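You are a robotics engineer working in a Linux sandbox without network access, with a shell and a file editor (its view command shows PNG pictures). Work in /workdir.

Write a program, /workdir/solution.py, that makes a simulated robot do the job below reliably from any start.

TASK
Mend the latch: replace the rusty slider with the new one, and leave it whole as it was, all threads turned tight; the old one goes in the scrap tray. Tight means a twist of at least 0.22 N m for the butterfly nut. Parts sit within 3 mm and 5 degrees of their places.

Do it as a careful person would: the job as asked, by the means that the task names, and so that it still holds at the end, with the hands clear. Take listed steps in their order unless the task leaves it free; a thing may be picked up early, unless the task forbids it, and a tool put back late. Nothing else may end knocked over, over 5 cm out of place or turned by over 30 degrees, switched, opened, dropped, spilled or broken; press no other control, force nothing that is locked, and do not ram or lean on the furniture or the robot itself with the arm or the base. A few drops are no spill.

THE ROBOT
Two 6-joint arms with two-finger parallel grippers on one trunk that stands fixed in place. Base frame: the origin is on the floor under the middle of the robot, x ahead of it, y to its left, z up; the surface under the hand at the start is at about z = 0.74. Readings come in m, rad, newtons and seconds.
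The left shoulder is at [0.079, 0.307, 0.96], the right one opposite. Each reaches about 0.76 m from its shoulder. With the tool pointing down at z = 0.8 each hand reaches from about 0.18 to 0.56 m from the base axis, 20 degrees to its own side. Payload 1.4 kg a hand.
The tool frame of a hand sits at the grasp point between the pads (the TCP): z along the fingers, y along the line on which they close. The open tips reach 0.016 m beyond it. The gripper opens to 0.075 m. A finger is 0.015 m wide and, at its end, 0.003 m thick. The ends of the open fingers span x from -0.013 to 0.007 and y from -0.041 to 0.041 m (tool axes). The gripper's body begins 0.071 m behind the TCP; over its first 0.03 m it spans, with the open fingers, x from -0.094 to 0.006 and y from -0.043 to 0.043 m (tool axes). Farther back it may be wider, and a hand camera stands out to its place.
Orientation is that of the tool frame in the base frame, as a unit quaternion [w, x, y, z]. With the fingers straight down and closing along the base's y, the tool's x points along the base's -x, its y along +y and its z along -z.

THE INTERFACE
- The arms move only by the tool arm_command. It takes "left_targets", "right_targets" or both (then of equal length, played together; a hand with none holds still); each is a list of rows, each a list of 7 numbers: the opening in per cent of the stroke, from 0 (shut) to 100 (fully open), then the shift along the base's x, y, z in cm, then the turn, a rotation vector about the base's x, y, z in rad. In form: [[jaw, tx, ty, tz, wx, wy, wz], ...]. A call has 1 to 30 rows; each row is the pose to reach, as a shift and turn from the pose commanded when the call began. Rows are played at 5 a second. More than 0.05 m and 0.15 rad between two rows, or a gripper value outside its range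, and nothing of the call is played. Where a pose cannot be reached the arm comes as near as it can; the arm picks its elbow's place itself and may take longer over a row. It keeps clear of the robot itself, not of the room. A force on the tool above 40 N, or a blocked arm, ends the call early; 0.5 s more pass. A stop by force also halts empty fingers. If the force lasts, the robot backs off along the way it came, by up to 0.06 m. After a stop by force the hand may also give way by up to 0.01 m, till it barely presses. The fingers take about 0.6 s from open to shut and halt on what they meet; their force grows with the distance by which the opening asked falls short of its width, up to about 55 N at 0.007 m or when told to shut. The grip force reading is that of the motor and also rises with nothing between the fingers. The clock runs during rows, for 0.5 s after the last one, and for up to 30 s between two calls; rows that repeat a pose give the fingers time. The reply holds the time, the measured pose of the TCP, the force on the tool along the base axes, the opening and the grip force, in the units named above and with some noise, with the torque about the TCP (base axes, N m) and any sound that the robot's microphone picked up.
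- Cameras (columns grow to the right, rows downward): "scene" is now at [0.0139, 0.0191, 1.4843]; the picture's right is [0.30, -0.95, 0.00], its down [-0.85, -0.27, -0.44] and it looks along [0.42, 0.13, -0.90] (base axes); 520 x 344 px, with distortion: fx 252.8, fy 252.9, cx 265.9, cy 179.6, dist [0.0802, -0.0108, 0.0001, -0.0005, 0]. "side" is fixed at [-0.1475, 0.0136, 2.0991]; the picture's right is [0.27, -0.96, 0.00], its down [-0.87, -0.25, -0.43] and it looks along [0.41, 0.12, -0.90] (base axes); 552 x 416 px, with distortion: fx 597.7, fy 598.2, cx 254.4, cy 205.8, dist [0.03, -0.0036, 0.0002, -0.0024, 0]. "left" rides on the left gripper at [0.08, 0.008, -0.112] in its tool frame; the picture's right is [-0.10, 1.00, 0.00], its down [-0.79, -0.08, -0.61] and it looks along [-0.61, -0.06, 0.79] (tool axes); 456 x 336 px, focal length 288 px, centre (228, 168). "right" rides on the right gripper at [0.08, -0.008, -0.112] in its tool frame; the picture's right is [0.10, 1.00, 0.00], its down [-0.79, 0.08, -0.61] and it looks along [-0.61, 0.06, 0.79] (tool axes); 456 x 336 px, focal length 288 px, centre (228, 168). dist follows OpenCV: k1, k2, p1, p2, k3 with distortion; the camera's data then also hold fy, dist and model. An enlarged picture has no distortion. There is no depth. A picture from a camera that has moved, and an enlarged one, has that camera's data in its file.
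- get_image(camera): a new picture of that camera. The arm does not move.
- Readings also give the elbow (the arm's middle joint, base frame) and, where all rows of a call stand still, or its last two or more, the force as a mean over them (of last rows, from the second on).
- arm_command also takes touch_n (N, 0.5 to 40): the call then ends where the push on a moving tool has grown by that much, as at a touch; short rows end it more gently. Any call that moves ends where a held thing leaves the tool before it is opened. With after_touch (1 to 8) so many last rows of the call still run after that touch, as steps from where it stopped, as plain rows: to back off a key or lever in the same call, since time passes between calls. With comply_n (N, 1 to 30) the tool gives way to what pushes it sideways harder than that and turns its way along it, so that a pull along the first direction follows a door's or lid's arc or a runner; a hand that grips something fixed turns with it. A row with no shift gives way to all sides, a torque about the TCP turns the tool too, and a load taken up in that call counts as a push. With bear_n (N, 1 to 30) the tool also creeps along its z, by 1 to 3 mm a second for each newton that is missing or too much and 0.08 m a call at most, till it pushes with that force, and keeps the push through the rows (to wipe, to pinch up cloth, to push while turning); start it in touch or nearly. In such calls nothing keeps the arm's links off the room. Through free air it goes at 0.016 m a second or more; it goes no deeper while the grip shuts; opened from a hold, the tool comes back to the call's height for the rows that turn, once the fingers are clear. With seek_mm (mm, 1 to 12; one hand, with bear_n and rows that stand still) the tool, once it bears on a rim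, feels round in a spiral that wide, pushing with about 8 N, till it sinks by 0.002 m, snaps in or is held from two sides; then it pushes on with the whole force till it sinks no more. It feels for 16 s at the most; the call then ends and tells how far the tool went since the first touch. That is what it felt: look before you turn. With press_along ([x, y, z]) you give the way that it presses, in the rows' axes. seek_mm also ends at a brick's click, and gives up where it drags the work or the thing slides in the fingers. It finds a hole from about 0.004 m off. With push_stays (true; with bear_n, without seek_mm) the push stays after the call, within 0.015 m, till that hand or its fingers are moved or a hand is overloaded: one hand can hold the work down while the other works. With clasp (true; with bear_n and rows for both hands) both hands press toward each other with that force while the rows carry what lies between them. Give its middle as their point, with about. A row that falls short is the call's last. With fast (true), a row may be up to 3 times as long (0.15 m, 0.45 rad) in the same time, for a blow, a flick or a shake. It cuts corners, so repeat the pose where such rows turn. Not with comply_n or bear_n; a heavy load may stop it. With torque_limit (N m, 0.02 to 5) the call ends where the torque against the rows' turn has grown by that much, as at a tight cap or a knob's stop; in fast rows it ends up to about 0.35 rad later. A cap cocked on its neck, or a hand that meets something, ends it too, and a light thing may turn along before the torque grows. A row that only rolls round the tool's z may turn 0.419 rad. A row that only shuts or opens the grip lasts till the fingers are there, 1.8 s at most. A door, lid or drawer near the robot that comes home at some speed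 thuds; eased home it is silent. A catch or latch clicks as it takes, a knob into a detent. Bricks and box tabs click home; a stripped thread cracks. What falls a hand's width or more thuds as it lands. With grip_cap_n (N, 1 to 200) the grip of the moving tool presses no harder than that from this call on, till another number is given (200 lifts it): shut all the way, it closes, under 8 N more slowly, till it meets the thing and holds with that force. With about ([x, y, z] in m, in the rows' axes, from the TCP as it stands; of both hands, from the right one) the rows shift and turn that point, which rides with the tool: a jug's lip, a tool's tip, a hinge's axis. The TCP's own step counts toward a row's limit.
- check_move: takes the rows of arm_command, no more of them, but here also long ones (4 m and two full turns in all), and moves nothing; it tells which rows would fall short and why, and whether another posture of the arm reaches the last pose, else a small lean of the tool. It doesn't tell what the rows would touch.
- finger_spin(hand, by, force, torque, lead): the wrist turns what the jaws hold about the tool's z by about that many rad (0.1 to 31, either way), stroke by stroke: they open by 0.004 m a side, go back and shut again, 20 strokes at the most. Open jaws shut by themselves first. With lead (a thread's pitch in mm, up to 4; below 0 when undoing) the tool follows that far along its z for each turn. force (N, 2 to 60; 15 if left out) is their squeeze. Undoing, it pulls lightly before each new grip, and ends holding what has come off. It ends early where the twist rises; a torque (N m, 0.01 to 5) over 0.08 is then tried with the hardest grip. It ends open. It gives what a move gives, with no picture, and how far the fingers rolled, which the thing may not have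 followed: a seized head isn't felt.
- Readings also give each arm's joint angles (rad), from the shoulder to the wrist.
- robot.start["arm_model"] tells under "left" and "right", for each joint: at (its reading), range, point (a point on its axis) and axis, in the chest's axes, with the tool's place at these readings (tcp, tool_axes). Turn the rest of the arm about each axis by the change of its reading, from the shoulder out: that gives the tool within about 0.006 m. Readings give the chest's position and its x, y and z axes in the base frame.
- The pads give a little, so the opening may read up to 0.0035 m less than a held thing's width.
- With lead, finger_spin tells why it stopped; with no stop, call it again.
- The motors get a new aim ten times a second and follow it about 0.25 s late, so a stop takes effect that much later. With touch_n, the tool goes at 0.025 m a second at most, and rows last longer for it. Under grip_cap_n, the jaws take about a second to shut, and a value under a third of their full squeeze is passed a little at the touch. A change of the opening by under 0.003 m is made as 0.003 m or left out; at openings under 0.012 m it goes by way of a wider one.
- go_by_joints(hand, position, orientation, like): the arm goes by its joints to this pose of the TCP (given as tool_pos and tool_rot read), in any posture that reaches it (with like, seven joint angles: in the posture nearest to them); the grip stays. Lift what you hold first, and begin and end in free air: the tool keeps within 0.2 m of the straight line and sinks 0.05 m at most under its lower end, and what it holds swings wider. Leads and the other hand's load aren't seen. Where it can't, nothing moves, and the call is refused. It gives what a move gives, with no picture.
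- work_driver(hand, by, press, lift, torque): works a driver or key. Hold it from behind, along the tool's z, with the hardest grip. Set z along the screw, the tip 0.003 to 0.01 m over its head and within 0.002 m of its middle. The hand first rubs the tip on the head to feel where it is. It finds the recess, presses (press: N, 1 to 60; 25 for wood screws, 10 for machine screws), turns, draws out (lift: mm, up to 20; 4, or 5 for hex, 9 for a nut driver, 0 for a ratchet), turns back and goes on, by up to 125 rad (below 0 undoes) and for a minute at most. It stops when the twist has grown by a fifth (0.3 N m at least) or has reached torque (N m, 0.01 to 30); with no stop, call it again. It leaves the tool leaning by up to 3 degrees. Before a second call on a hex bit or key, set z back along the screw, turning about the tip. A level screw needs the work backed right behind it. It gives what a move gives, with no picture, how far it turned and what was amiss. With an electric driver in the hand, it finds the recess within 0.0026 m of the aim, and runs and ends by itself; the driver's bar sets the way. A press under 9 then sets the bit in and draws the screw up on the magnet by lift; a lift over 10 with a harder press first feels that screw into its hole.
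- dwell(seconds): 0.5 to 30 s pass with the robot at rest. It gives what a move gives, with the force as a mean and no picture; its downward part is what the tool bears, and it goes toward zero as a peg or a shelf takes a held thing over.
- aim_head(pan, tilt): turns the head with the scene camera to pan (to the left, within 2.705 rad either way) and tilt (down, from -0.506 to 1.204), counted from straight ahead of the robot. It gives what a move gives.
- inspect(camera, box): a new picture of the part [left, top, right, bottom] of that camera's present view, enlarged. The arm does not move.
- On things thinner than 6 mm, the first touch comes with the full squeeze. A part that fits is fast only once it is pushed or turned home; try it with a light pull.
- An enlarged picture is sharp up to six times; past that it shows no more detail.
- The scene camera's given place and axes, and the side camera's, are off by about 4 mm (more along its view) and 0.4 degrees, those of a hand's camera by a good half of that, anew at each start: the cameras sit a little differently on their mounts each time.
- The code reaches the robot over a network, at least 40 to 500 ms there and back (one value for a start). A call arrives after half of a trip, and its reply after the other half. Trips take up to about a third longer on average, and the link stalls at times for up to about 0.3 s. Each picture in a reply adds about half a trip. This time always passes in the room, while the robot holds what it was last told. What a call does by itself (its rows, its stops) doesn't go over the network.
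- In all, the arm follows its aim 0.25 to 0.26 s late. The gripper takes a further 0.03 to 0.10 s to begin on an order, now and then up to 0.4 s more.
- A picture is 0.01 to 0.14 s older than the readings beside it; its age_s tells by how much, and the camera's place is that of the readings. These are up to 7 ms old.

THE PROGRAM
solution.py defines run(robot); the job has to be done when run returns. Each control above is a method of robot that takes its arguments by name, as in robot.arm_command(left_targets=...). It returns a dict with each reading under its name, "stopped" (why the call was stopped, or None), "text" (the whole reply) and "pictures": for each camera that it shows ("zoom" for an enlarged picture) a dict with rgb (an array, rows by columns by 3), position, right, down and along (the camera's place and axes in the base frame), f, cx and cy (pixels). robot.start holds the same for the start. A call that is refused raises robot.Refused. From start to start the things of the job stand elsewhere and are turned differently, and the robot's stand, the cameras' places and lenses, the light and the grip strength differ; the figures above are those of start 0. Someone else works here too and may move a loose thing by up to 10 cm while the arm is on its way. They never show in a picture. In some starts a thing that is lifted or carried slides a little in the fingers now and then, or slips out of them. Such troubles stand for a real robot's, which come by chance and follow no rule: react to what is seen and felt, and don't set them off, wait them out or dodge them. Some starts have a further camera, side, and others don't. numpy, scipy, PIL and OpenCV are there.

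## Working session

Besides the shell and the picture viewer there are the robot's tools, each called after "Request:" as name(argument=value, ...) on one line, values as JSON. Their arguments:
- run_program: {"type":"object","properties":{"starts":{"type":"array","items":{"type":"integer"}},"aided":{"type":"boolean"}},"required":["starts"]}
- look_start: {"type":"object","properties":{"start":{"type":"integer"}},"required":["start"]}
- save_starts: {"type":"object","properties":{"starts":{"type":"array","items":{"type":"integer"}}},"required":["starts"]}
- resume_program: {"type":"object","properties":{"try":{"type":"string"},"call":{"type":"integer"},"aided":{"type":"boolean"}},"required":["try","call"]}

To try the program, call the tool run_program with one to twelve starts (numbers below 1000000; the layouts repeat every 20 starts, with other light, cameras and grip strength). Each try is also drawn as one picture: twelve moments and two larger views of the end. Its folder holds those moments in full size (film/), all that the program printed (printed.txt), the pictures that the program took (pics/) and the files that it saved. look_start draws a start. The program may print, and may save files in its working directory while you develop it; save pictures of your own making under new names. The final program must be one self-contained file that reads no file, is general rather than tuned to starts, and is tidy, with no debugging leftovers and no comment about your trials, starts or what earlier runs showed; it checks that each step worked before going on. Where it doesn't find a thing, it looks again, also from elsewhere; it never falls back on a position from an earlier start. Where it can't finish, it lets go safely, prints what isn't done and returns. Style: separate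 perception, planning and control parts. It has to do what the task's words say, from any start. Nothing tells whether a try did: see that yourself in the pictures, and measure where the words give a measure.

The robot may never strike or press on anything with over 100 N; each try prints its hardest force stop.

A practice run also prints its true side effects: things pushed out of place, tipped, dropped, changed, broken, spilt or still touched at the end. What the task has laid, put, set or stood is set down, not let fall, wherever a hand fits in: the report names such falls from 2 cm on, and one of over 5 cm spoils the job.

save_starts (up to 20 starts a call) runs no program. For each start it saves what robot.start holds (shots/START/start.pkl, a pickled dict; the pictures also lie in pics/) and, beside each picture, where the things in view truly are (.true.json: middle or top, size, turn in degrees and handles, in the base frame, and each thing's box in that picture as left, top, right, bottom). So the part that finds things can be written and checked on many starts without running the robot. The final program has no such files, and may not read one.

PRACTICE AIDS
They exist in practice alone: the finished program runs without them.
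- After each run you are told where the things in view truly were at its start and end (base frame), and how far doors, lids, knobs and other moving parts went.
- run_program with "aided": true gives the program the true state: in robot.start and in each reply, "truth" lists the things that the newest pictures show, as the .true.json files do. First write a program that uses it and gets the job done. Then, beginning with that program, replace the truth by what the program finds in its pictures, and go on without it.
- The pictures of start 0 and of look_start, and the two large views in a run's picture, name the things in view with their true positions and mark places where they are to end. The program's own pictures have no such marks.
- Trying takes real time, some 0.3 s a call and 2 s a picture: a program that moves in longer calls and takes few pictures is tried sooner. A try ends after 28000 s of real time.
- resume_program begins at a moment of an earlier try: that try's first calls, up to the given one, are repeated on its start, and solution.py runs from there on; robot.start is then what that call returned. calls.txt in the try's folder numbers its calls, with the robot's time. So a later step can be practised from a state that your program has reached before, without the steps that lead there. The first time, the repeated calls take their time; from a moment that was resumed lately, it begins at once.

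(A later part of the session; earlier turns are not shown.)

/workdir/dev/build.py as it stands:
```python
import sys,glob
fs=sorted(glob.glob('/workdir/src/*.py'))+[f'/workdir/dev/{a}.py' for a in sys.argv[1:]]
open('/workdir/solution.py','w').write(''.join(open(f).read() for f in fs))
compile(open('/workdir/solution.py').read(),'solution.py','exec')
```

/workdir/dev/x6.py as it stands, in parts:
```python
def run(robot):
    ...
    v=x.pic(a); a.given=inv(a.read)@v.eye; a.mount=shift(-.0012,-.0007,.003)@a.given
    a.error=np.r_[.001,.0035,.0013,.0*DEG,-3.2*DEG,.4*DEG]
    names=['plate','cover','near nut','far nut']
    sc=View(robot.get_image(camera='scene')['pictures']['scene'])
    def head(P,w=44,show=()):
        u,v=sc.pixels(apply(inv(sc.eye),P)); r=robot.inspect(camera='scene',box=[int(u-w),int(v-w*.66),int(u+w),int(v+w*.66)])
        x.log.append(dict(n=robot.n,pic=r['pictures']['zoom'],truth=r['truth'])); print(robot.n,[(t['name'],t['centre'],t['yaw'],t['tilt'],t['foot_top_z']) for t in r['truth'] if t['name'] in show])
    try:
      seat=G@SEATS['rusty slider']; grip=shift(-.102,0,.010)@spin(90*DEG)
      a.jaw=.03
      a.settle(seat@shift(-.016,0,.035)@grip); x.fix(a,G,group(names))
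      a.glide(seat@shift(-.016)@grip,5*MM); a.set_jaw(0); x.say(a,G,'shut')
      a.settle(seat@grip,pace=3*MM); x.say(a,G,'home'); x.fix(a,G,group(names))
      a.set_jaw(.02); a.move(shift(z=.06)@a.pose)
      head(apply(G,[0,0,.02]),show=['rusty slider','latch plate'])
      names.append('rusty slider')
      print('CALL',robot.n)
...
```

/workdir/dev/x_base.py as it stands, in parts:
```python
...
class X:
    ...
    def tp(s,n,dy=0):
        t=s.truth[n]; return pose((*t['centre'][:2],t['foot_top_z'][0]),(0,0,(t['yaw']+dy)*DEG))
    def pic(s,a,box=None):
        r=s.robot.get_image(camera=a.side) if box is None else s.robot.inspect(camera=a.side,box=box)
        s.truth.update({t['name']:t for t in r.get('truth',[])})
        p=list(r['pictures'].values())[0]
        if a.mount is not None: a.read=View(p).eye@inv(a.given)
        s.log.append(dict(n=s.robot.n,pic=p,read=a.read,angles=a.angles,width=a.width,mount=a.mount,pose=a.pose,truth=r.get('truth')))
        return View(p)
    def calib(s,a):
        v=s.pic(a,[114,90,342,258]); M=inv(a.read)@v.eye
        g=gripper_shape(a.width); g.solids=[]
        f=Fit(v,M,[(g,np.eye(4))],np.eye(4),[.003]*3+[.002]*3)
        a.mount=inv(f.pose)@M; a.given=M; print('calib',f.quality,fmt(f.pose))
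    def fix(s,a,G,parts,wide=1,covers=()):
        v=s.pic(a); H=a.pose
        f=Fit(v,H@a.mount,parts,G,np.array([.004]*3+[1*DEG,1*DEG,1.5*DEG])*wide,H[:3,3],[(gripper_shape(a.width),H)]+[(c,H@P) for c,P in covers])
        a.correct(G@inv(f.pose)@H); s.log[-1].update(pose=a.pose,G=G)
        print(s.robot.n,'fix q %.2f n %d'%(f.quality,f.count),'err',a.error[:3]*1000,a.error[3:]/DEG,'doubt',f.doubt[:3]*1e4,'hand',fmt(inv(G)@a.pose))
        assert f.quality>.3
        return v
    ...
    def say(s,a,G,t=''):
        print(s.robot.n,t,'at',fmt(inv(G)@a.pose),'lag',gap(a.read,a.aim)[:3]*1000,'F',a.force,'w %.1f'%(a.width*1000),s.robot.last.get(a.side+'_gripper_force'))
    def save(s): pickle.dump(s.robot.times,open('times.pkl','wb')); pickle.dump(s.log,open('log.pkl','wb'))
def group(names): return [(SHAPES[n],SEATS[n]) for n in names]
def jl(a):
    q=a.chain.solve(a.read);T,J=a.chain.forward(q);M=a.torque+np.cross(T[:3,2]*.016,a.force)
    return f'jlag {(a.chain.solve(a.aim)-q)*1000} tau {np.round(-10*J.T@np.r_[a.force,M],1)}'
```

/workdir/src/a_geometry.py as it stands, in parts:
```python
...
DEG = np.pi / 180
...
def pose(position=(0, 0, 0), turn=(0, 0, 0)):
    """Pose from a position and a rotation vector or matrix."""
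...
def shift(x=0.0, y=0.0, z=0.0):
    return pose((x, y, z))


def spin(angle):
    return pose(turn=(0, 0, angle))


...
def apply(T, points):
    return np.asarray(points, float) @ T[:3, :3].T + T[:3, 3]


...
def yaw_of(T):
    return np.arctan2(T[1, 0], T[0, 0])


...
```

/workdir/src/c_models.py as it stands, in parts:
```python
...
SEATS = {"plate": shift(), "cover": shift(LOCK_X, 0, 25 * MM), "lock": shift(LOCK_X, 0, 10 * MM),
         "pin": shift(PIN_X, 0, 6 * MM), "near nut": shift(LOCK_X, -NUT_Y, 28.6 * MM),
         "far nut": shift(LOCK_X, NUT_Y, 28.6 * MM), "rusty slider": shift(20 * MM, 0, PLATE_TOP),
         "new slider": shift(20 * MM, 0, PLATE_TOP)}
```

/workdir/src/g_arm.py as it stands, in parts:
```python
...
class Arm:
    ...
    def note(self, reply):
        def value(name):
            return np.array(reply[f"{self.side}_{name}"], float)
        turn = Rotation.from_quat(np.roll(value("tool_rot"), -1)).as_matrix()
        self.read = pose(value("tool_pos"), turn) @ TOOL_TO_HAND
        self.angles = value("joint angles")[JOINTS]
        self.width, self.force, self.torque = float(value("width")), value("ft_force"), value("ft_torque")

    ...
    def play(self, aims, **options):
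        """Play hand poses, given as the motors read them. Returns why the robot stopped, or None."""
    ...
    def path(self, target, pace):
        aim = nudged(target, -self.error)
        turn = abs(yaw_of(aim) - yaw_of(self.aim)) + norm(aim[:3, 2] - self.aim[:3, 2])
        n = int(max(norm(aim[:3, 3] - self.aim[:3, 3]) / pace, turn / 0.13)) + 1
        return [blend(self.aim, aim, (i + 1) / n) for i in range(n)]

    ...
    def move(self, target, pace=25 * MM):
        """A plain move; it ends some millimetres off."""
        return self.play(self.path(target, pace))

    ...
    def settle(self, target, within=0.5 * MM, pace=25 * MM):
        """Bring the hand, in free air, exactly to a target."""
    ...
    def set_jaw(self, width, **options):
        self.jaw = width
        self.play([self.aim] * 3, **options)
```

Request:
resume_program(try="014_start1", call=153, aided=true)

```text
start 1: the program ran to its end; ended at 503 s after 58 calls; force stops 0; side effects: none; picture: runs/015_start1/film.png
truly, at the start (base frame, m): latch plate middle [0.384, 0.278, 0.759], turned -84.0 degrees; slider middle [0.367, 0.053, 0.757], turned -10.0 degrees; latch cover middle [0.388, 0.238, 0.775], turned -84.0 degrees; stop pin middle [0.381, 0.306, 0.765], turned -84.0 degrees; butterfly nut middle [0.336, 0.233, 0.78], turned -84.0 degrees; butterfly nut middle [0.44, 0.244, 0.78], turned -84.0 degrees; cylinder lock middle [0.388, 0.238, 0.776], turned -84.0 degrees; rusty slider middle [0.386, 0.258, 0.775], turned -84.0 degrees; scrap top [0.378, -0.121, 0.744], turned -108.0 degrees; lock holder middle [0.44, 0.53, 0.76], turned -90.0 degrees; scrap tray middle [0.378, -0.121, 0.752], turned -108.0 degrees; latch leaflet middle [0.628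, 0.461, 0.873], turned -92.0 degrees; radio leaflet middle [0.659, -0.04, 0.873], turned 90.0 degrees
truly, at the end (base frame, m): latch plate middle [0.385, 0.276, 0.759], turned -84.0 degrees; slider middle [0.367, 0.053, 0.757], turned -10.0 degrees; latch cover middle [0.389, 0.236, 0.775], turned -84.0 degrees; stop pin middle [0.382, 0.304, 0.766], turned -86.0 degrees; butterfly nut middle [0.337, 0.231, 0.78], turned -84.0 degrees; butterfly nut middle [0.441, 0.241, 0.78], turned -84.0 degrees; cylinder lock middle [0.389, 0.236, 0.776], turned -86.0 degrees; rusty slider middle [0.387, 0.256, 0.775], turned -84.0 degrees; scrap top [0.378, -0.121, 0.744], turned -108.0 degrees; lock holder middle [0.434, 0.516, 0.76], turned -95.0 degrees; latch leaflet middle [0.628, 0.461, 0.873], turned -92.0 degrees; scrap tray middle [0.378, -0.121, 0.752], turned -108.0 degrees; radio leaflet middle [0.659, -0.04, 0.873], turned 90.0 degrees
 doubt [3.4 3.3 3.4] hand [ 43.6   1.1 100.9] [-1.7  0.6 92.7]
38 fix q 0.58 n 1342 err [2.4 0.  1.4] [-0.5 -3.   0.6] doubt [2.6 2.5 2.9] hand [40.  -1.3 87.8] [-0.6  0.6 89.8]
39 rim 35 foot [-0.7  0.4 26.9] jlag [ 1.6 -2.2 -5.1  9.1 -0.6  3.6] tau [ 1.7 -5.3 -6.2 -2.5 -0.9  0.7]
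41 rim 14 foot [-0.1  1.2  8.4] jlag [ 3.1 -0.3  2.9 -0.1  3.3  3.3] tau [ 0.6 -4.6  0.8  3.8 -0.4  0.1]
42 down 2 foot [-0.8  1.2  2.2] [ 1.1 -0.7 -1.1] jlag [ 1.8  5.5 -6.2  8.4 -1.7  1.8] tau [-1.5 -1.6  2.7  3.5  0.1 -0.5]
43 down -2 foot [0.6 1.5 0.2] [-1.7 -0.1 -0.9] jlag [-1.4  9.6 -3.6  3.6 -1.9 -3.4] tau [-1.4 -5.8 -7.9 -3.8  0.4  0. ]
44 down -6 foot [0.7 2.1 0. ] [1.3 0.4 0.6] jlag [ 0.1 20.2 -3.  -2.8  1.1  0.2] tau [ 1.7  3.3  5.   2.1 -0.7  0.5]
45 [('latch plate', [0.385, 0.276, 0.759], -84.0, 0, [0.74, 0.778]), ('stop pin', [0.382, 0.304, 0.766], -86.0, 0, [0.746, 0.785]), ('cylinder lock', [0.389, 0.235, 0.778], -86.0, 0, [0.751, 0.804])]
46 down -10 foot [ 0.7  2.  -0.2] [ 0.5 -0.7  3.7] jlag [  0.1  26.3   3.7 -17.6   1.4   2.2] tau [-2.  12.6  8.1 -0.6  1.4 -0.3]
47 down -14 foot [ 0.7  2.1 -0.3] [1.  0.6 5.6] jlag [ -2.6  33.3   9.7 -31.5  -2.5   3.4] tau [ 2.8 19.3 12.5 -0.7 -0.6  0.1]
48 down -18 foot [ 0.7  2.  -0.3] [-0.2  1.6  7.1] jlag [  0.5  39.   17.6 -48.2   2.1   4.6] tau [ 5.2 21.4  9.4 -5.3 -1.9  0.6]
49 down -24 foot [ 0.6  2.  -0.6] [-1.2  0.4 11.6] jlag [  2.7  54.4  18.3 -61.5   5.5   6.9] tau [ 0.9 34.8 14.1 -9.1  0.5 -0.2]
   !! 50 arm_command ['heard: snap']
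50 down -30 foot [ 0.3  1.8 -1.8] [-0.4  1.  14.5] jlag [  1.   67.7  18.5 -73.8   1.4   3.1] tau [  2.8  43.7  20.  -10.3  -0.3   0.7]
51 [('latch plate', [0.385, 0.276, 0.759], -84.0, 0, [0.74, 0.778]), ('stop pin', [0.382, 0.304, 0.766], -86.0, 0, [0.746, 0.785]), ('cylinder lock', [0.389, 0.236, 0.776], -86.0, 0, [0.75, 0.803])]
52 pull 0 foot [-0.1  1.2 -1. ] [ 1.9  0.6 -2.4] jlag [ 0.8  2.5 -6.8 11.9 -1.6 -3.3] tau [ 3.2 -5.8  1.7  4.5 -1.7  0.2]
53 pull 2 foot [-0.2  0.9 -0.9] [-0.8  0.1 -3.6] jlag [  0.6  -0.3 -10.8  18.7  -1.6  -3.4] tau [  0.2 -11.9  -8.    0.8  -0.1  -0.3]
54 pull 4 foot [-1.5  0.7 -0.7] [ 0.9 -0.4 -5.7] jlag [  2.9  -4.3 -12.8  22.3  -3.2  -1.2] tau [  0.4 -15.2  -4.3   6.6   0.1  -1.3]
58 [('latch plate', [0.385, 0.276, 0.759], -84.0, 0, [0.74, 0.778]), ('stop pin', [0.382, 0.304, 0.766], -86.0, 0, [0.746, 0.785]), ('cylinder lock', [0.389, 0.236, 0.776], -86.0, 0, [0.75, 0.803]), ('rusty slider', [0.387, 0.256, 0.775], -84.0, 0, [0.758, 0.792])]
CALL 58
```

```bash
cd /workdir; head -c 7000 runs/015_start1/printed.txt
```

```text
held pin q 0.46 72 [ -0.6  -0.  -22. ] [  0.9  -0.7 -90.5] exp [ -1.2  -0.1 -22.5] [  0.7  -0.6 -90.5]
4 fix q 0.56 n 1364 err [1.5 1.2 1.7] [-0.3 -2.9  0.6] doubt [1.2 1.4 1.7] hand [-28.5   1.1  40.9] [-0.8  0.7 90.5]
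5 down 2 foot [ 0.3 -1.1  6.8] [-2.8 -1.2  1.8] jlag [ -1.7   8.5   7.  -21.   -0.1   3.2] tau [-4.5  1.1 -7.7 -7.3  2.4  0.3]
6 down -2 foot [-0.2 -0.8  6. ] [-3.1  0.3  3.9] jlag [ -1.6  15.1  11.  -31.7  -2.1   3.4] tau [ 1.   6.9 -5.8 -9.3 -0.8  0.4]
7 down -6 foot [-0.4 -0.5  5.2] [-3.9  1.1  5.2] jlag [ -0.3  27.4   6.7 -33.7  -2.3   0.6] tau [  3.8   9.7  -6.7 -11.7  -1.8   0.6]
8 [('latch plate', [0.385, 0.276, 0.759], -84.0, 0, [0.74, 0.778]), ('stop pin', [0.382, 0.304, 0.77], -86.0, 1, [0.751, 0.79]), ('cylinder lock', [0.464, 0.53, 0.772], 1.0, 0, [0.745, 0.798])]
9 down -10 foot [ 0.  -0.7  4.4] [-1.8  0.2  7.7] jlag [ -0.7  29.5  16.8 -51.9  -0.1   2.3] tau [ 0.4 20.4  4.4 -8.7 -0.7  0.5]
10 down -14 foot [-0.4 -0.6  3.9] [-1.9  0.6  8.7] jlag [  4.3  40.   16.  -59.4   5.6   3.5] tau [ 1.8 23.1  5.3 -9.7 -1.5  0.5]
   !! 11 arm_command ['heard: snap']
11 down -18 foot [ 0.3 -0.7 -0.1] [-1.   0.9  8.7] jlag [  0.8  40.7  15.  -59.1   3.7   3.9] tau [ 2.7 24.9  8.9 -7.3 -0.9  0.7]
12 down -24 foot [ 0.1 -0.7 -0.4] [-1.7  0.  13.3] jlag [  0.5  51.   23.7 -82.2   1.9   1.5] tau [  0.3  38.7  13.7 -10.6   0.5  -0.2]
13 down -30 foot [-0.5 -0.8 -0.5] [-1.7 -0.7 15.1] jlag [  2.   68.1  23.1 -96.7   1.7   3.1] tau [ -2.6  43.5  15.7 -12.3   1.    0.2]
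14 [('latch plate', [0.385, 0.276, 0.759], -84.0, 0, [0.74, 0.778]), ('stop pin', [0.382, 0.304, 0.765], -86.0, 1, [0.745, 0.784]), ('cylinder lock', [0.464, 0.53, 0.772], 1.0, 0, [0.745, 0.798])]
15 pull 0 foot [-0.3 -1.   0.5] [-1.7 -0.2  0.1] jlag [-0.8  2.6 -2.6 -1.7 -2.2  0.1] tau [-0.6 -2.6 -6.4 -4.  -0.  -0. ]
16 pull 2 foot [-0.5 -1.1  0.9] [-0.6  0.5 -0.7] jlag [ 2.  -2.3 -2.2  1.   1.7  3.1] tau [ 1.6 -3.4 -3.5 -1.2 -1.1  0.2]
17 pull 4 foot [ 0.  -1.7  1.1] [-1.8 -0.2 -2.5] jlag [ 0.5 -4.8 -6.7  7.9  1.8  1.5] tau [ -1.3 -10.5 -10.3  -2.6   0.    0.7]
21 [('latch plate', [0.385, 0.276, 0.759], -84.0, 0, [0.74, 0.778]), ('stop pin', [0.382, 0.304, 0.766], -86.0, 1, [0.746, 0.785]), ('cylinder lock', [0.464, 0.53, 0.772], 1.0, 0, [0.745, 0.798]), ('rusty slider', [0.387, 0.256, 0.775], -84.0, 0, [0.758, 0.792])]
CALL 21
23 fix q 0.66 n 395 err [0.6 4.6 3. ] [ 0.9 -2.9 -2. ] doubt [ 8.6  7.1 10.1] hand [ 28.8   3.3 111.5] [ 0.5 -1.8 86.8]
25 fix q 0.65 n 410 err [-0.2  5.5  2.5] [ 1.  -2.9 -1.9] doubt [2.5 3.9 6.9] hand [26.6  3.  62.8] [ 0.5 -0.2 90.1]
28 shut at [26.3 -0.9 43.8] [-0.1 -0.2 89.9] lag [-0.1  0.5 -0.3] F [-0.9 -0.1  0.3] w 22.9 59.9
29 fix q 0.61 n 368 err [-0.2  5.4  2.5] [ 0.9 -3.  -2. ] doubt [2.4 3.3 5.9] hand [26.1 -0.3 43.9] [-0.3 -0.3 89.8]
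31 up at [22.8 -0.  79.2] [ 0.5  0.8 90.2] lag [3.2 0.  8.8] F [ 0.7  0.8 -0.8] w 22.9 60.2
held lock q 0.60 208 [  1.3  -0.2 -38.9] [  0.6  -0.5 -89.8] exp [  0.3   0.3 -38.8] [  0.3   0.3 -89.8]
34 fix q 0.58 n 1406 err [3.  0.1 1.4] [-0.4 -3.   0.5] doubt [3.4 3.3 3.4] hand [ 43.6   1.1 100.9] [-1.7  0.6 92.7]
38 fix q 0.58 n 1342 err [2.4 0.  1.4] [-0.5 -3.   0.6] doubt [2.6 2.5 2.9] hand [40.  -1.3 87.8] [-0.6  0.6 89.8]
39 rim 35 foot [-0.7  0.4 26.9] jlag [ 1.6 -2.2 -5.1  9.1 -0.6  3.6] tau [ 1.7 -5.3 -6.2 -2.5 -0.9  0.7]
41 rim 14 foot [-0.1  1.2  8.4] jlag [ 3.1 -0.3  2.9 -0.1  3.3  3.3] tau [ 0.6 -4.6  0.8  3.8 -0.4  0.1]
42 down 2 foot [-0.8  1.2  2.2] [ 1.1 -0.7 -1.1] jlag [ 1.8  5.5 -6.2  8.4 -1.7  1.8] tau [-1.5 -1.6  2.7  3.5  0.1 -0.5]
43 down -2 foot [0.6 1.5 0.2] [-1.7 -0.1 -0.9] jlag [-1.4  9.6 -3.6  3.6 -1.9 -3.4] tau [-1.4 -5.8 -7.9 -3.8  0.4  0. ]
44 down -6 foot [0.7 2.1 0. ] [1.3 0.4 0.6] jlag [ 0.1 20.2 -3.  -2.8  1.1  0.2] tau [ 1.7  3.3  5.   2.1 -0.7  0.5]
45 [('latch plate', [0.385, 0.276, 0.759], -84.0, 0, [0.74, 0.778]), ('stop pin', [0.382, 0.304, 0.766], -86.0, 0, [0.746, 0.785]), ('cylinder lock', [0.389, 0.235, 0.778], -86.0, 0, [0.751, 0.804])]
46 down -10 foot [ 0.7  2.  -0.2] [ 0.5 -0.7  3.7] jlag [  0.1  26.3   3.7 -17.6   1.4   2.2] tau [-2.  12.6  8.1 -0.6  1.4 -0.3]
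47 down -14 foot [ 0.7  2.1 -0.3] [1.  0.6 5.6] jlag [ -2.6  33.3   9.7 -31.5  -2.5   3.4] tau [ 2.8 19.3 12.5 -0.7 -0.6  0.1]
48 down -18 foot [ 0.7  2.  -0.3] [-0.2  1.6  7.1] jlag [  0.5  39.   17.6 -48.2   2.1   4.6] tau [ 5.2 21.4  9.4 -5.3 -1.9  0.6]
49 down -24 foot [ 0.6  2.  -0.6] [-1.2  0.4 11.6] jlag [  2.7  54.4  18.3 -61.5   5.5   6.9] tau [ 0.9 34.8 14.1 -9.1  0.5 -0.2]
   !! 50 arm_command ['heard: snap']
50 down -30 foot [ 0.3  1.8 -1.8] [-0.4  1.  14.5] jlag [  1.   67.7  18.5 -73.8   1.4   3.1] tau [  2.8  43.7  20.  -10.3  -0.3   0.7]
51 [('latch plate', [0.385, 0.276, 0.759], -84.0, 0, [0.74, 0.778]), ('stop pin', [0.382, 0.304, 0.766], -86.0, 0, [0.746, 0.785]), ('cylinder lock', [0.389, 0.236, 0.776], -86.0, 0, [0.75, 0.803])]
52 pull 0 foot [-0.1  1.2 -1. ] [ 1.9  0.6 -2.4] jlag [ 0.8  2.5 -6.8 11.9 -1.6 -3.3] tau [ 3.2 -5.8  1.7  4.5 -1.7  0.2]
53 pull 2 foot [-0.2  0.9 -0.9] [-0.8  0.1 -3.6] jlag [  0.6  -0.3 -10.8  18.7  -1.6  -3.4] tau [  0.2 -11.9  -8.    0.8  -0.1  -0.3]
54 pull 4 foot [-1.5  0.7 -0.7] [ 0.9 -0.4 -5.7] jlag [  2.9  -4.3 -12.8  22.3  -3.2  -1.2] tau [  0.4 -15.2  -4.3   6.6   0.1  -1.3]
58 [('latch plate', [0.385, 0.276, 0.759], -84.0, 0, [0.74, 0.778]), ('stop pin', [0.382, 0.304, 0.766], -86.0, 0, [0.746, 0.785]), ('cylinder lock', [0.389, 0.236, 0.776], -86.0, 0, [0.75, 0.803]), ('rusty slider', [0.387, 0.256, 0.775], -84.0, 0, [0.758, 0.792])]
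CALL 58
```

```bash
cd /workdir
python3 - <<'E'
s=open('dev/x6.py').read()
a=s.index("      seat=G@SEATS['rusty slider']"); 
s=s[:a]+'''      names+=['rusty slider','lock','pin']; a.jaw=.055
      for name,steps in (('near nut',(10,20,30,40,50,60,80,100,130,200,300,200,100,50,0,-20,-40,-60,-80,0)),('far nut',(-10,-20,-30,-40,-50,-60,-80,-100,-130,-160,-200,-250,-300,-400,0))):
        T=G@SEATS[name]@shift(z=.010)@spin(90*DEG)
        a.move(shift(z=.05)@T); x.fix(a,G,group(names))
        a.settle(shift(z=.025)@T,within=.001); x.fix(a,G,group(names))
        a.settle(T,pace=.004,within=.001); a.set_jaw(0); x.say(a,G,'shut'); y0=yaw_of(a.read); x.pic(a)
        for s in steps:
            a.play(a.path(T@spin(s*.001),.01)*1); a.play([a.aim]*3); print(robot.n,name,s,'turned %.0f'%((yaw_of(a.read)-y0)*1000),'lag %.0f'%((yaw_of(a.aim)-yaw_of(a.read))*1000),'Mz %.2f'%a.torque[2],'w %.1f'%(a.width*1000))
        a.set_jaw(.055); a.move(shift(z=.05)@T)
        head(apply(G,[0,0,.02]),show=['butterfly nut','latch plate'])
    finally: x.save()
'''
open('dev/x8.py','w').write(s)
E
python3 dev/build.py x_base x8
```

```text
(no output)
```

Request:
resume_program(try="015_start1", call=211, aided=true)

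```text
start 1: the program ran to its end; ended at 628 s after 97 calls; force stops 0; side effects: none; picture: runs/016_start1/film.png
truly, at the start (base frame, m): latch plate middle [0.384, 0.278, 0.759], turned -84.0 degrees; slider middle [0.367, 0.053, 0.757], turned -10.0 degrees; latch cover middle [0.388, 0.238, 0.775], turned -84.0 degrees; stop pin middle [0.381, 0.306, 0.765], turned -84.0 degrees; butterfly nut middle [0.336, 0.233, 0.78], turned -84.0 degrees; butterfly nut middle [0.44, 0.244, 0.78], turned -84.0 degrees; cylinder lock middle [0.388, 0.238, 0.776], turned -84.0 degrees; rusty slider middle [0.386, 0.258, 0.775], turned -84.0 degrees; scrap top [0.378, -0.121, 0.744], turned -108.0 degrees; lock holder middle [0.44, 0.53, 0.76], turned -90.0 degrees; scrap tray middle [0.378, -0.121, 0.752], turned -108.0 degrees; latch leaflet middle [0.628, 0.461, 0.873], turned -92.0 degrees; radio leaflet middle [0.659, -0.04, 0.873], turned 90.0 degrees
truly, at the end (base frame, m): latch plate middle [0.385, 0.276, 0.759], turned -84.0 degrees; slider middle [0.367, 0.053, 0.757], turned -10.0 degrees; latch cover middle [0.389, 0.236, 0.775], turned -84.0 degrees; stop pin middle [0.382, 0.304, 0.765], turned -86.0 degrees; butterfly nut middle [0.337, 0.231, 0.78], turned -86.0 degrees; butterfly nut middle [0.441, 0.241, 0.78], turned -86.0 degrees; cylinder lock middle [0.389, 0.236, 0.776], turned -86.0 degrees; rusty slider middle [0.387, 0.256, 0.775], turned -84.0 degrees; scrap top [0.378, -0.121, 0.744], turned -108.0 degrees; lock holder middle [0.434, 0.516, 0.76], turned -95.0 degrees; latch leaflet middle [0.628, 0.461, 0.873], turned -92.0 degrees; scrap tray middle [0.378, -0.121, 0.752], turned -108.0 degrees; radio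 leaflet middle [0.659, -0.04, 0.873], turned 90.0 degrees; radio cabinet middle [0.865, 0.19, 0.779], turned 90.0 degrees
  -0.3 -0.5] F [-0.7  0.6  0.3] w 36.7 59.8
15 near nut 10 turned 4 lag 8 Mz -0.02 w 36.7
17 near nut 20 turned 6 lag 16 Mz -0.05 w 36.7
19 near nut 30 turned 10 lag 22 Mz -0.11 w 36.7
21 near nut 40 turned 20 lag 22 Mz -0.07 w 36.7
23 near nut 50 turned 28 lag 24 Mz -0.12 w 36.7
25 near nut 60 turned 40 lag 22 Mz -0.11 w 36.7
27 near nut 80 turned 58 lag 24 Mz -0.11 w 36.7
29 near nut 100 turned 78 lag 24 Mz -0.12 w 36.7
31 near nut 130 turned 105 lag 28 Mz -0.12 w 36.7
33 near nut 200 turned 179 lag 23 Mz -0.08 w 36.7
35 near nut 300 turned 285 lag 17 Mz -0.10 w 36.7
37 near nut 200 turned 230 lag -27 Mz 0.06 w 36.7
39 near nut 100 turned 132 lag -30 Mz 0.09 w 36.7
41 near nut 50 turned 80 lag -28 Mz 0.10 w 36.7
43 near nut 0 turned 28 lag -26 Mz 0.16 w 36.7
45 near nut -20 turned 14 lag -32 Mz 0.12 w 36.7
47 near nut -40 turned -10 lag -28 Mz 0.12 w 36.7
49 near nut -60 turned -22 lag -36 Mz 0.16 w 36.7
51 near nut -80 turned -46 lag -32 Mz 0.12 w 36.7
53 near nut 0 turned -22 lag 24 Mz -0.08 w 36.7
56 [('latch plate', [0.385, 0.276, 0.759], -84.0, 0, [0.74, 0.778]), ('butterfly nut', [0.337, 0.231, 0.78], -86.0, 0, [0.769, 0.791]), ('butterfly nut', [0.441, 0.241, 0.78], -84.0, 0, [0.769, 0.791])]
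58 fix q 0.61 n 1069 err [ 2.3 -1.3  1.3] [-0.4 -3.1  0.4] doubt [2.6 2.  3.6] hand [42.2 52.8 91.7] [ 0.2 -0.7 90.2]
60 fix q 0.61 n 1144 err [ 1.9 -0.4  0.9] [-0.4 -3.1  0.4] doubt [1.3 1.2 2.7] hand [38.6 51.5 62.9] [-0.3  0.2 90.1]
63 shut at [39.9 50.4 39.1] [ 0.   0.1 90.2] lag [ 1.   0.2 -0.2] F [-1.  -0.1 -0.2] w 37.0 60.0
66 far nut -10 turned -2 lag -11 Mz 0.04 w 37.0
68 far nut -20 turned -4 lag -19 Mz 0.10 w 37.0
70 far nut -30 turned -10 lag -23 Mz 0.13 w 37.0
72 far nut -40 turned -18 lag -25 Mz 0.15 w 37.0
74 far nut -50 turned -28 lag -25 Mz 0.13 w 37.0
76 far nut -60 turned -36 lag -27 Mz 0.12 w 37.0
78 far nut -80 turned -52 lag -31 Mz 0.14 w 37.0
80 far nut -100 turned -74 lag -29 Mz 0.18 w 37.0
82 far nut -130 turned -98 lag -35 Mz 0.17 w 37.0
84 far nut -160 turned -128 lag -35 Mz 0.17 w 37.0
86 far nut -200 turned -162 lag -41 Mz 0.18 w 37.0
88 far nut -250 turned -211 lag -43 Mz 0.23 w 37.0
90 far nut -300 turned -259 lag -44 Mz 0.23 w 37.0
92 far nut -400 turned -353 lag -50 Mz 0.31 w 37.0
94 far nut 0 turned -36 lag 33 Mz -0.14 w 37.0
97 [('latch plate', [0.385, 0.276, 0.759], -84.0, 0, [0.74, 0.778]), ('butterfly nut', [0.337, 0.231, 0.78], -86.0, 0, [0.769, 0.791]), ('butterfly nut', [0.441, 0.241, 0.78], -86.0, 0, [0.769, 0.791])]
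```

```bash
cd /workdir; head -c 1500 runs/016_start1/printed.txt
```

```text
4 fix q 0.53 n 2076 err [ 1.8 -0.6  1.8] [-0.5 -3.2  0.5] doubt [3.  3.1 3.2] hand [ 41.8 -48.9  94.7] [ 0.2 -0.9 90. ]
7 fix q 0.53 n 1785 err [ 2.  -2.1  1.6] [-0.6 -3.3  0.3] doubt [2.2 2.4 3. ] hand [ 40.8 -52.6  63.8] [-0.2  0.1 89.7]
12 shut at [ 40.2 -51.9  39.5] [-0.   0.  89.9] lag [ 0.  -0.3 -0.5] F [-0.7  0.6  0.3] w 36.7 59.8
15 near nut 10 turned 4 lag 8 Mz -0.02 w 36.7
17 near nut 20 turned 6 lag 16 Mz -0.05 w 36.7
19 near nut 30 turned 10 lag 22 Mz -0.11 w 36.7
21 near nut 40 turned 20 lag 22 Mz -0.07 w 36.7
23 near nut 50 turned 28 lag 24 Mz -0.12 w 36.7
25 near nut 60 turned 40 lag 22 Mz -0.11 w 36.7
27 near nut 80 turned 58 lag 24 Mz -0.11 w 36.7
29 near nut 100 turned 78 lag 24 Mz -0.12 w 36.7
31 near nut 130 turned 105 lag 28 Mz -0.12 w 36.7
33 near nut 200 turned 179 lag 23 Mz -0.08 w 36.7
35 near nut 300 turned 285 lag 17 Mz -0.10 w 36.7
37 near nut 200 turned 230 lag -27 Mz 0.06 w 36.7
39 near nut 100 turned 132 lag -30 Mz 0.09 w 36.7
41 near nut 50 turned 80 lag -28 Mz 0.10 w 36.7
43 near nut 0 turned 28 lag -26 Mz 0.16 w 36.7
45 near nut -20 turned 14 lag -32 Mz 0.12 w 36.7
47 near nut -40 turned -10 lag -28 Mz 0.12 w 36.7
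49 near nut -60 turned -22 lag -36 Mz 0.16 w 36.7
51 near nut -80 turned -46 lag -32 Mz 0.12 w 36.7
53 near nut 0 turned -22 lag 24 Mz -0.08 w 36.7
56 [('latch plate', [0.385, 0.276, 0.759], -84.0, 0, [0.74, 0.778]), ('butterfly nut', [0.337, 0.231, 0.78], -86.0, 0, [0.769, 0.791]), ('butterfly nut', [0.441, 0.241, 0.78], -84.0, 0, 
```

```bash
cd /workdir
cat > dev/x8.py <<'E'
def run(robot):
    x=X(robot); a=x.L; robot=x.robot
    G=x.tp('latch plate')
    x.R.move(pose((.25,-.35,.95))); x.calib(a)
    names=['plate','cover','near nut','far nut','rusty slider','lock','pin']
    def tr(): print([(t['name'],t['centre'],t['yaw'],t['foot_top_z']) for t in robot.get_image(camera='scene')['truth'] if t['name'] in ('butterfly nut','latch plate')])
    try:
      for name in ('near nut','far nut'):
        a.jaw=.055
        T=G@SEATS[name]@shift(z=.010)@spin(90*DEG)
        a.move(shift(z=.06)@T); x.fix(a,G,group(names),2)
        a.settle(shift(z=.025)@T,within=.001); x.fix(a,G,group(names))
        a.settle(T,pace=.004,within=.001); a.set_jaw(0); x.say(a,G,'shut'); y0=yaw_of(a.read); x.pic(a)
        if name=='near nut':
          print(robot.finger_spin(hand='left',by=1.2,torque=.33,force=30,lead=1.0)['text']); a.note(robot.last); a.aim=a.read; tr()
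        else:
          for s in range(-100,-1900,-100):
            a.play(a.path(T@spin(s*.001),.01)[-1:]*4); print(robot.n,name,s,'turned %.0f'%((yaw_of(a.read)-y0)*1000),'lag %.0f'%((yaw_of(a.aim)-yaw_of(a.read))*1000),'Mz %.2f'%a.torque[2],'w %.1f'%(a.width*1000),jl(a))
            if s%600==0: tr()
        a.set_jaw(.055); a.move(shift(z=.05)@a.pose); x.pic(a); tr()
    finally: x.save()
E
python3 dev/build.py x_base x8
```

```text
(no output)
```

Request:
run_program(starts=[7,12], aided=true)

```text
start 7: the program ran to its end; ended at 120 s after 52 calls; force stops 0; side effects: none; picture: runs/017_start7/film.png
truly, at the start (base frame, m): latch plate middle [0.376, 0.26, 0.759], turned -88.0 degrees; slider middle [0.321, -0.017, 0.757], turned -14.0 degrees; latch cover middle [0.378, 0.22, 0.775], turned -88.0 degrees; stop pin middle [0.375, 0.288, 0.765], turned -88.0 degrees; butterfly nut middle [0.326, 0.218, 0.78], turned -88.0 degrees; butterfly nut middle [0.43, 0.222, 0.78], turned -88.0 degrees; cylinder lock middle [0.378, 0.22, 0.776], turned -88.0 degrees; rusty slider middle [0.377, 0.24, 0.775], turned -88.0 degrees; scrap top [0.345, -0.134, 0.744], turned -95.0 degrees; lock holder middle [0.39, 0.53, 0.76], turned -90.0 degrees; scrap tray middle [0.345, -0.134, 0.752], turned -95.0 degrees; latch leaflet middle [0.591, 0.42, 0.873], turned -90.0 degrees; radio leaflet middle [0.609, -0.04, 0.873], turned 90.0 degrees
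truly, at the end (base frame, m): latch plate middle [0.376, 0.26, 0.759], turned -88.0 degrees; slider middle [0.321, -0.017, 0.757], turned -14.0 degrees; latch cover middle [0.377, 0.22, 0.775], turned -88.0 degrees; stop pin middle [0.375, 0.288, 0.765], turned -88.0 degrees; butterfly nut middle [0.325, 0.218, 0.78], turned -96.0 degrees; butterfly nut middle [0.429, 0.221, 0.78], turned -128.0 degrees; cylinder lock middle [0.377, 0.22, 0.776], turned -88.0 degrees; rusty slider middle [0.377, 0.24, 0.775], turned -88.0 degrees; scrap top [0.345, -0.134, 0.744], turned -95.0 degrees; latch leaflet middle [0.591, 0.42, 0.873], turned -90.0 degrees; lock holder middle [0.39, 0.53, 0.76], turned -90.0 degrees; scrap tray middle [0.345, -0.134, 0.752], turned -95.0 degrees; radio leaflet middle [0.609, -0.04, 0.873], turned 90.0 degrees; radio cabinet middle [0.815, 0.19, 0.779], turned 90.0 degrees; speaker horn middle [0.765, 0.492, 0.841], turned 65.0 degrees; radio valve middle [0.77, -0.06, 0.783], turned 90.0 degrees
urned -520 lag -79 Mz 0.56 w 36.9 jlag [  7.4 -11.1  16.1  -5.3   3.1 -71.7] tau [ 1.4  8.1 14.9  9.7 -0.1 -5.6]
[('latch plate', [0.376, 0.26, 0.759], -88.0, [0.74, 0.778]), ('butterfly nut', [0.326, 0.218, 0.78], -96.0, [0.769, 0.791]), ('butterfly nut', [0.43, 0.222, 0.78], -118.0, [0.769, 0.791])]
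35 far nut -700 turned -606 lag -94 Mz 0.67 w 36.9 jlag [  9.8 -12.3  18.   -5.5   7.  -83.7] tau [ 0.9  2.8  6.3  5.5 -1.2 -7.2]
36 far nut -800 turned -697 lag -103 Mz 0.73 w 36.9 jlag [ 10.6 -10.9  15.5   0.1   7.4 -91.8] tau [ 1.9  2.4  5.5  5.6  1.  -7.6]
37 far nut -900 turned -782 lag -117 Mz 0.82 w 36.9 jlag [  11.3  -17.    25.3   -7.     7.2 -105.7] tau [ 0.3  6.2 12.8  9.4  2.3 -8.2]
38 far nut -1000 turned -874 lag -125 Mz 0.91 w 36.9 jlag [  12.7  -15.4   22.    -1.5    9.9 -112. ] tau [10.   7.7 12.9  7.  -1.  -8.1]
39 far nut -1100 turned -963 lag -136 Mz 0.98 w 36.9 jlag [  13.3  -16.3   23.5    0.1   10.7 -122.9] tau [ 2.1  9.9 16.5 10.3  1.4 -9.3]
40 far nut -1200 turned -1055 lag -144 Mz 1.07 w 36.9 jlag [  15.7  -13.4   18.3    5.1   16.1 -128.1] tau [  4.2   4.5   4.1   3.    1.7 -11.1]
[('latch plate', [0.376, 0.26, 0.759], -88.0, [0.74, 0.778]), ('butterfly nut', [0.326, 0.218, 0.78], -96.0, [0.769, 0.791]), ('butterfly nut', [0.43, 0.222, 0.78], -145.0, [0.769, 0.791])]
42 far nut -1300 turned -1160 lag -138 Mz 1.04 w 36.6 jlag [  15.2  -14.7   20.3    7.7   24.  -122.5] tau [ 6.6  4.5 10.8  8.8  0.6 -9.6]
43 far nut -1400 turned -1280 lag -119 Mz 0.84 w 36.6 jlag [  15.4  -17.7   24.    -2.1   21.6 -102.7] tau [ 7.   2.9  8.2  6.8  0.4 -7.6]
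44 far nut -1500 turned -1435 lag -64 Mz 0.34 w 35.1 jlag [ 12.6 -19.9  23.6 -11.   12.3 -50.4] tau [ 8.2  6.7 11.3  7.3 -1.9 -2. ]
45 far nut -1600 turned -1575 lag -23 Mz -0.02 w 33.0 jlag [ 13.3 -19.8  21.4 -14.8   6.5  -9.6] tau [ 1.6  6.8 10.7  6.2 -1.5  1.3]
46 far nut -1700 turned -1775 lag 77 Mz -0.64 w 18.9 jlag [ 13.4 -19.7  17.2 -10.6 -14.6  89.7] tau [12.2 -3.7  2.  -1.1 -6.5  7.8]
47 far nut -1800 turned -1850 lag 51 Mz -0.46 w 6.9 jlag [ 15.  -23.2  17.4   3.  -31.4  64.9] tau [12.6  2.3 13.8  7.7 -6.5  7. ]
[('latch plate', [0.376, 0.26, 0.759], -88.0, [0.74, 0.778]), ('butterfly nut', [0.325, 0.218, 0.78], -96.0, [0.769, 0.791]), ('butterfly nut', [0.429, 0.221, 0.78], -128.0, [0.769, 0.791])]
[('latch plate', [0.376, 0.26, 0.759], -88.0, [0.74, 0.778]), ('butterfly nut', [0.325, 0.218, 0.78], -96.0, [0.769, 0.791]), ('butterfly nut', [0.429, 0.221, 0.78], -128.0, [0.769, 0.791])]

start 12: the program ran to its end; ended at 114 s after 52 calls; force stops 0; side effects: none; picture: runs/017_start12/film.png
truly, at the start (base frame, m): latch plate middle [0.352, 0.314, 0.759], turned -85.0 degrees; slider middle [0.399, 0.07, 0.757], turned 154.0 degrees; latch cover middle [0.355, 0.274, 0.775], turned -85.0 degrees; stop pin middle [0.349, 0.341, 0.765], turned -85.0 degrees; butterfly nut middle [0.303, 0.269, 0.78], turned -85.0 degrees; butterfly nut middle [0.407, 0.278, 0.78], turned -85.0 degrees; cylinder lock middle [0.355, 0.274, 0.776], turned -85.0 degrees; rusty slider middle [0.354, 0.294, 0.775], turned -85.0 degrees; scrap top [0.374, -0.112, 0.744], turned -109.0 degrees; scrap tray middle [0.374, -0.112, 0.752], turned -109.0 degrees; lock holder middle [0.44, 0.58, 0.76], turned -90.0 degrees; latch leaflet middle [0.622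, 0.522, 0.873], turned -90.0 degrees; radio leaflet middle [0.659, 0.01, 0.873], turned 90.0 degrees
truly, at the end (base frame, m): latch plate middle [0.352, 0.314, 0.759], turned -85.0 degrees; slider middle [0.399, 0.07, 0.757], turned 154.0 degrees; latch cover middle [0.355, 0.274, 0.775], turned -85.0 degrees; stop pin middle [0.349, 0.341, 0.765], turned -85.0 degrees; butterfly nut middle [0.303, 0.269, 0.78], turned -101.0 degrees; butterfly nut middle [0.407, 0.278, 0.78], turned -134.0 degrees; cylinder lock middle [0.355, 0.274, 0.776], turned -85.0 degrees; rusty slider middle [0.354, 0.294, 0.775], turned -85.0 degrees; scrap top [0.374, -0.112, 0.744], turned -109.0 degrees; lock holder middle [0.44, 0.58, 0.76], turned -90.0 degrees; latch leaflet middle [0.622, 0.522, 0.873], turned -90.0 degrees; scrap tray middle [0.374, -0.112, 0.752], turned -109.0 degrees; radio leaflet middle [0.659, 0.01, 0.873], turned 90.0 degrees
2 lag -81 Mz 0.55 w 36.7 jlag [  5.7  -9.9  20.2 -10.7   7.7 -75.3] tau [-4.1  4.1  9.8  7.3  2.8 -6.2]
[('latch plate', [0.352, 0.314, 0.759], -85.0, [0.74, 0.778]), ('butterfly nut', [0.303, 0.269, 0.78], -101.0, [0.769, 0.791]), ('butterfly nut', [0.407, 0.278, 0.78], -114.0, [0.769, 0.791])]
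35 far nut -700 turned -616 lag -88 Mz 0.66 w 36.7 jlag [  6.   -9.4  20.4  -9.1   8.5 -81.9] tau [ 2.5  4.2  7.5  4.4  0.6 -6.7]
36 far nut -800 turned -704 lag -99 Mz 0.81 w 36.7 jlag [  8.1  -6.3  17.   -3.   12.2 -91.2] tau [ 5.  11.6 15.4  6.7  0.6 -7.6]
37 far nut -900 turned -793 lag -110 Mz 0.81 w 36.7 jlag [   9.8   -8.2   20.8   -5.2   14.9 -100.3] tau [-1.7  8.8 11.2  7.1  1.2 -8.6]
38 far nut -1000 turned -878 lag -126 Mz 0.93 w 36.7 jlag [  11.5   -9.4   24.    -5.9   18.1 -114.4] tau [ 1.7  5.4  9.5  5.9  0.8 -9.3]
39 far nut -1100 turned -973 lag -130 Mz 0.99 w 36.7 jlag [  13.    -8.    23.2   -2.1   24.7 -117.2] tau [ 4.8  6.5 14.2  8.2  2.4 -9.1]
40 far nut -1200 turned -1061 lag -142 Mz 1.09 w 36.7 jlag [  14.4   -7.8   23.5   -1.1   26.3 -128.2] tau [  5.8   8.2  11.6   7.2  -0.  -10.5]
[('latch plate', [0.352, 0.314, 0.759], -85.0, [0.74, 0.778]), ('butterfly nut', [0.303, 0.269, 0.78], -101.0, [0.769, 0.791]), ('butterfly nut', [0.407, 0.278, 0.78], -141.0, [0.769, 0.791])]
42 far nut -1300 turned -1173 lag -130 Mz 1.04 w 36.7 jlag [  12.7   -2.5   16.4    7.5   30.7 -117.8] tau [  4.7   4.6   7.4   5.    1.9 -10.2]
43 far nut -1400 turned -1299 lag -104 Mz 0.81 w 36.4 jlag [ 10.3  -2.6  14.9   3.7  23.5 -94.6] tau [ 1.1 11.1 16.7  8.8  2.4 -7.1]
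44 far nut -1500 turned -1470 lag -34 Mz 0.20 w 34.6 jlag [  6.6  -3.5  16.4  -8.6  24.  -27.3] tau [ 0.1  3.8  4.9  2.7  1.3 -1.7]
45 far nut -1600 turned -1580 lag -23 Mz 0.05 w 33.1 jlag [  7.7  -5.2  18.9 -13.7  19.8 -15.7] tau [ 2.1  6.1 10.5  6.3 -0.5  0.5]
46 far nut -1700 turned -1795 lag 92 Mz -0.92 w 24.1 jlag [  8.9  -9.   21.6 -26.6   2.2 100.8] tau [ 6.4  0.7  9.3  3.4 -0.9 11. ]
47 far nut -1800 turned -1850 lag 47 Mz -0.33 w 17.3 jlag [  8.   -9.5  19.3 -10.4 -13.   55.4] tau [ 4.   1.5 13.1  6.  -2.5  5.5]
[('latch plate', [0.352, 0.314, 0.759], -85.0, [0.74, 0.778]), ('butterfly nut', [0.303, 0.269, 0.78], -101.0, [0.769, 0.791]), ('butterfly nut', [0.407, 0.278, 0.78], -134.0, [0.769, 0.791])]
[('latch plate', [0.352, 0.314, 0.759], -85.0, [0.74, 0.778]), ('butterfly nut', [0.303, 0.269, 0.78], -101.0, [0.769, 0.791]), ('butterfly nut', [0.407, 0.278, 0.78], -134.0, [0.769, 0.791])]
```

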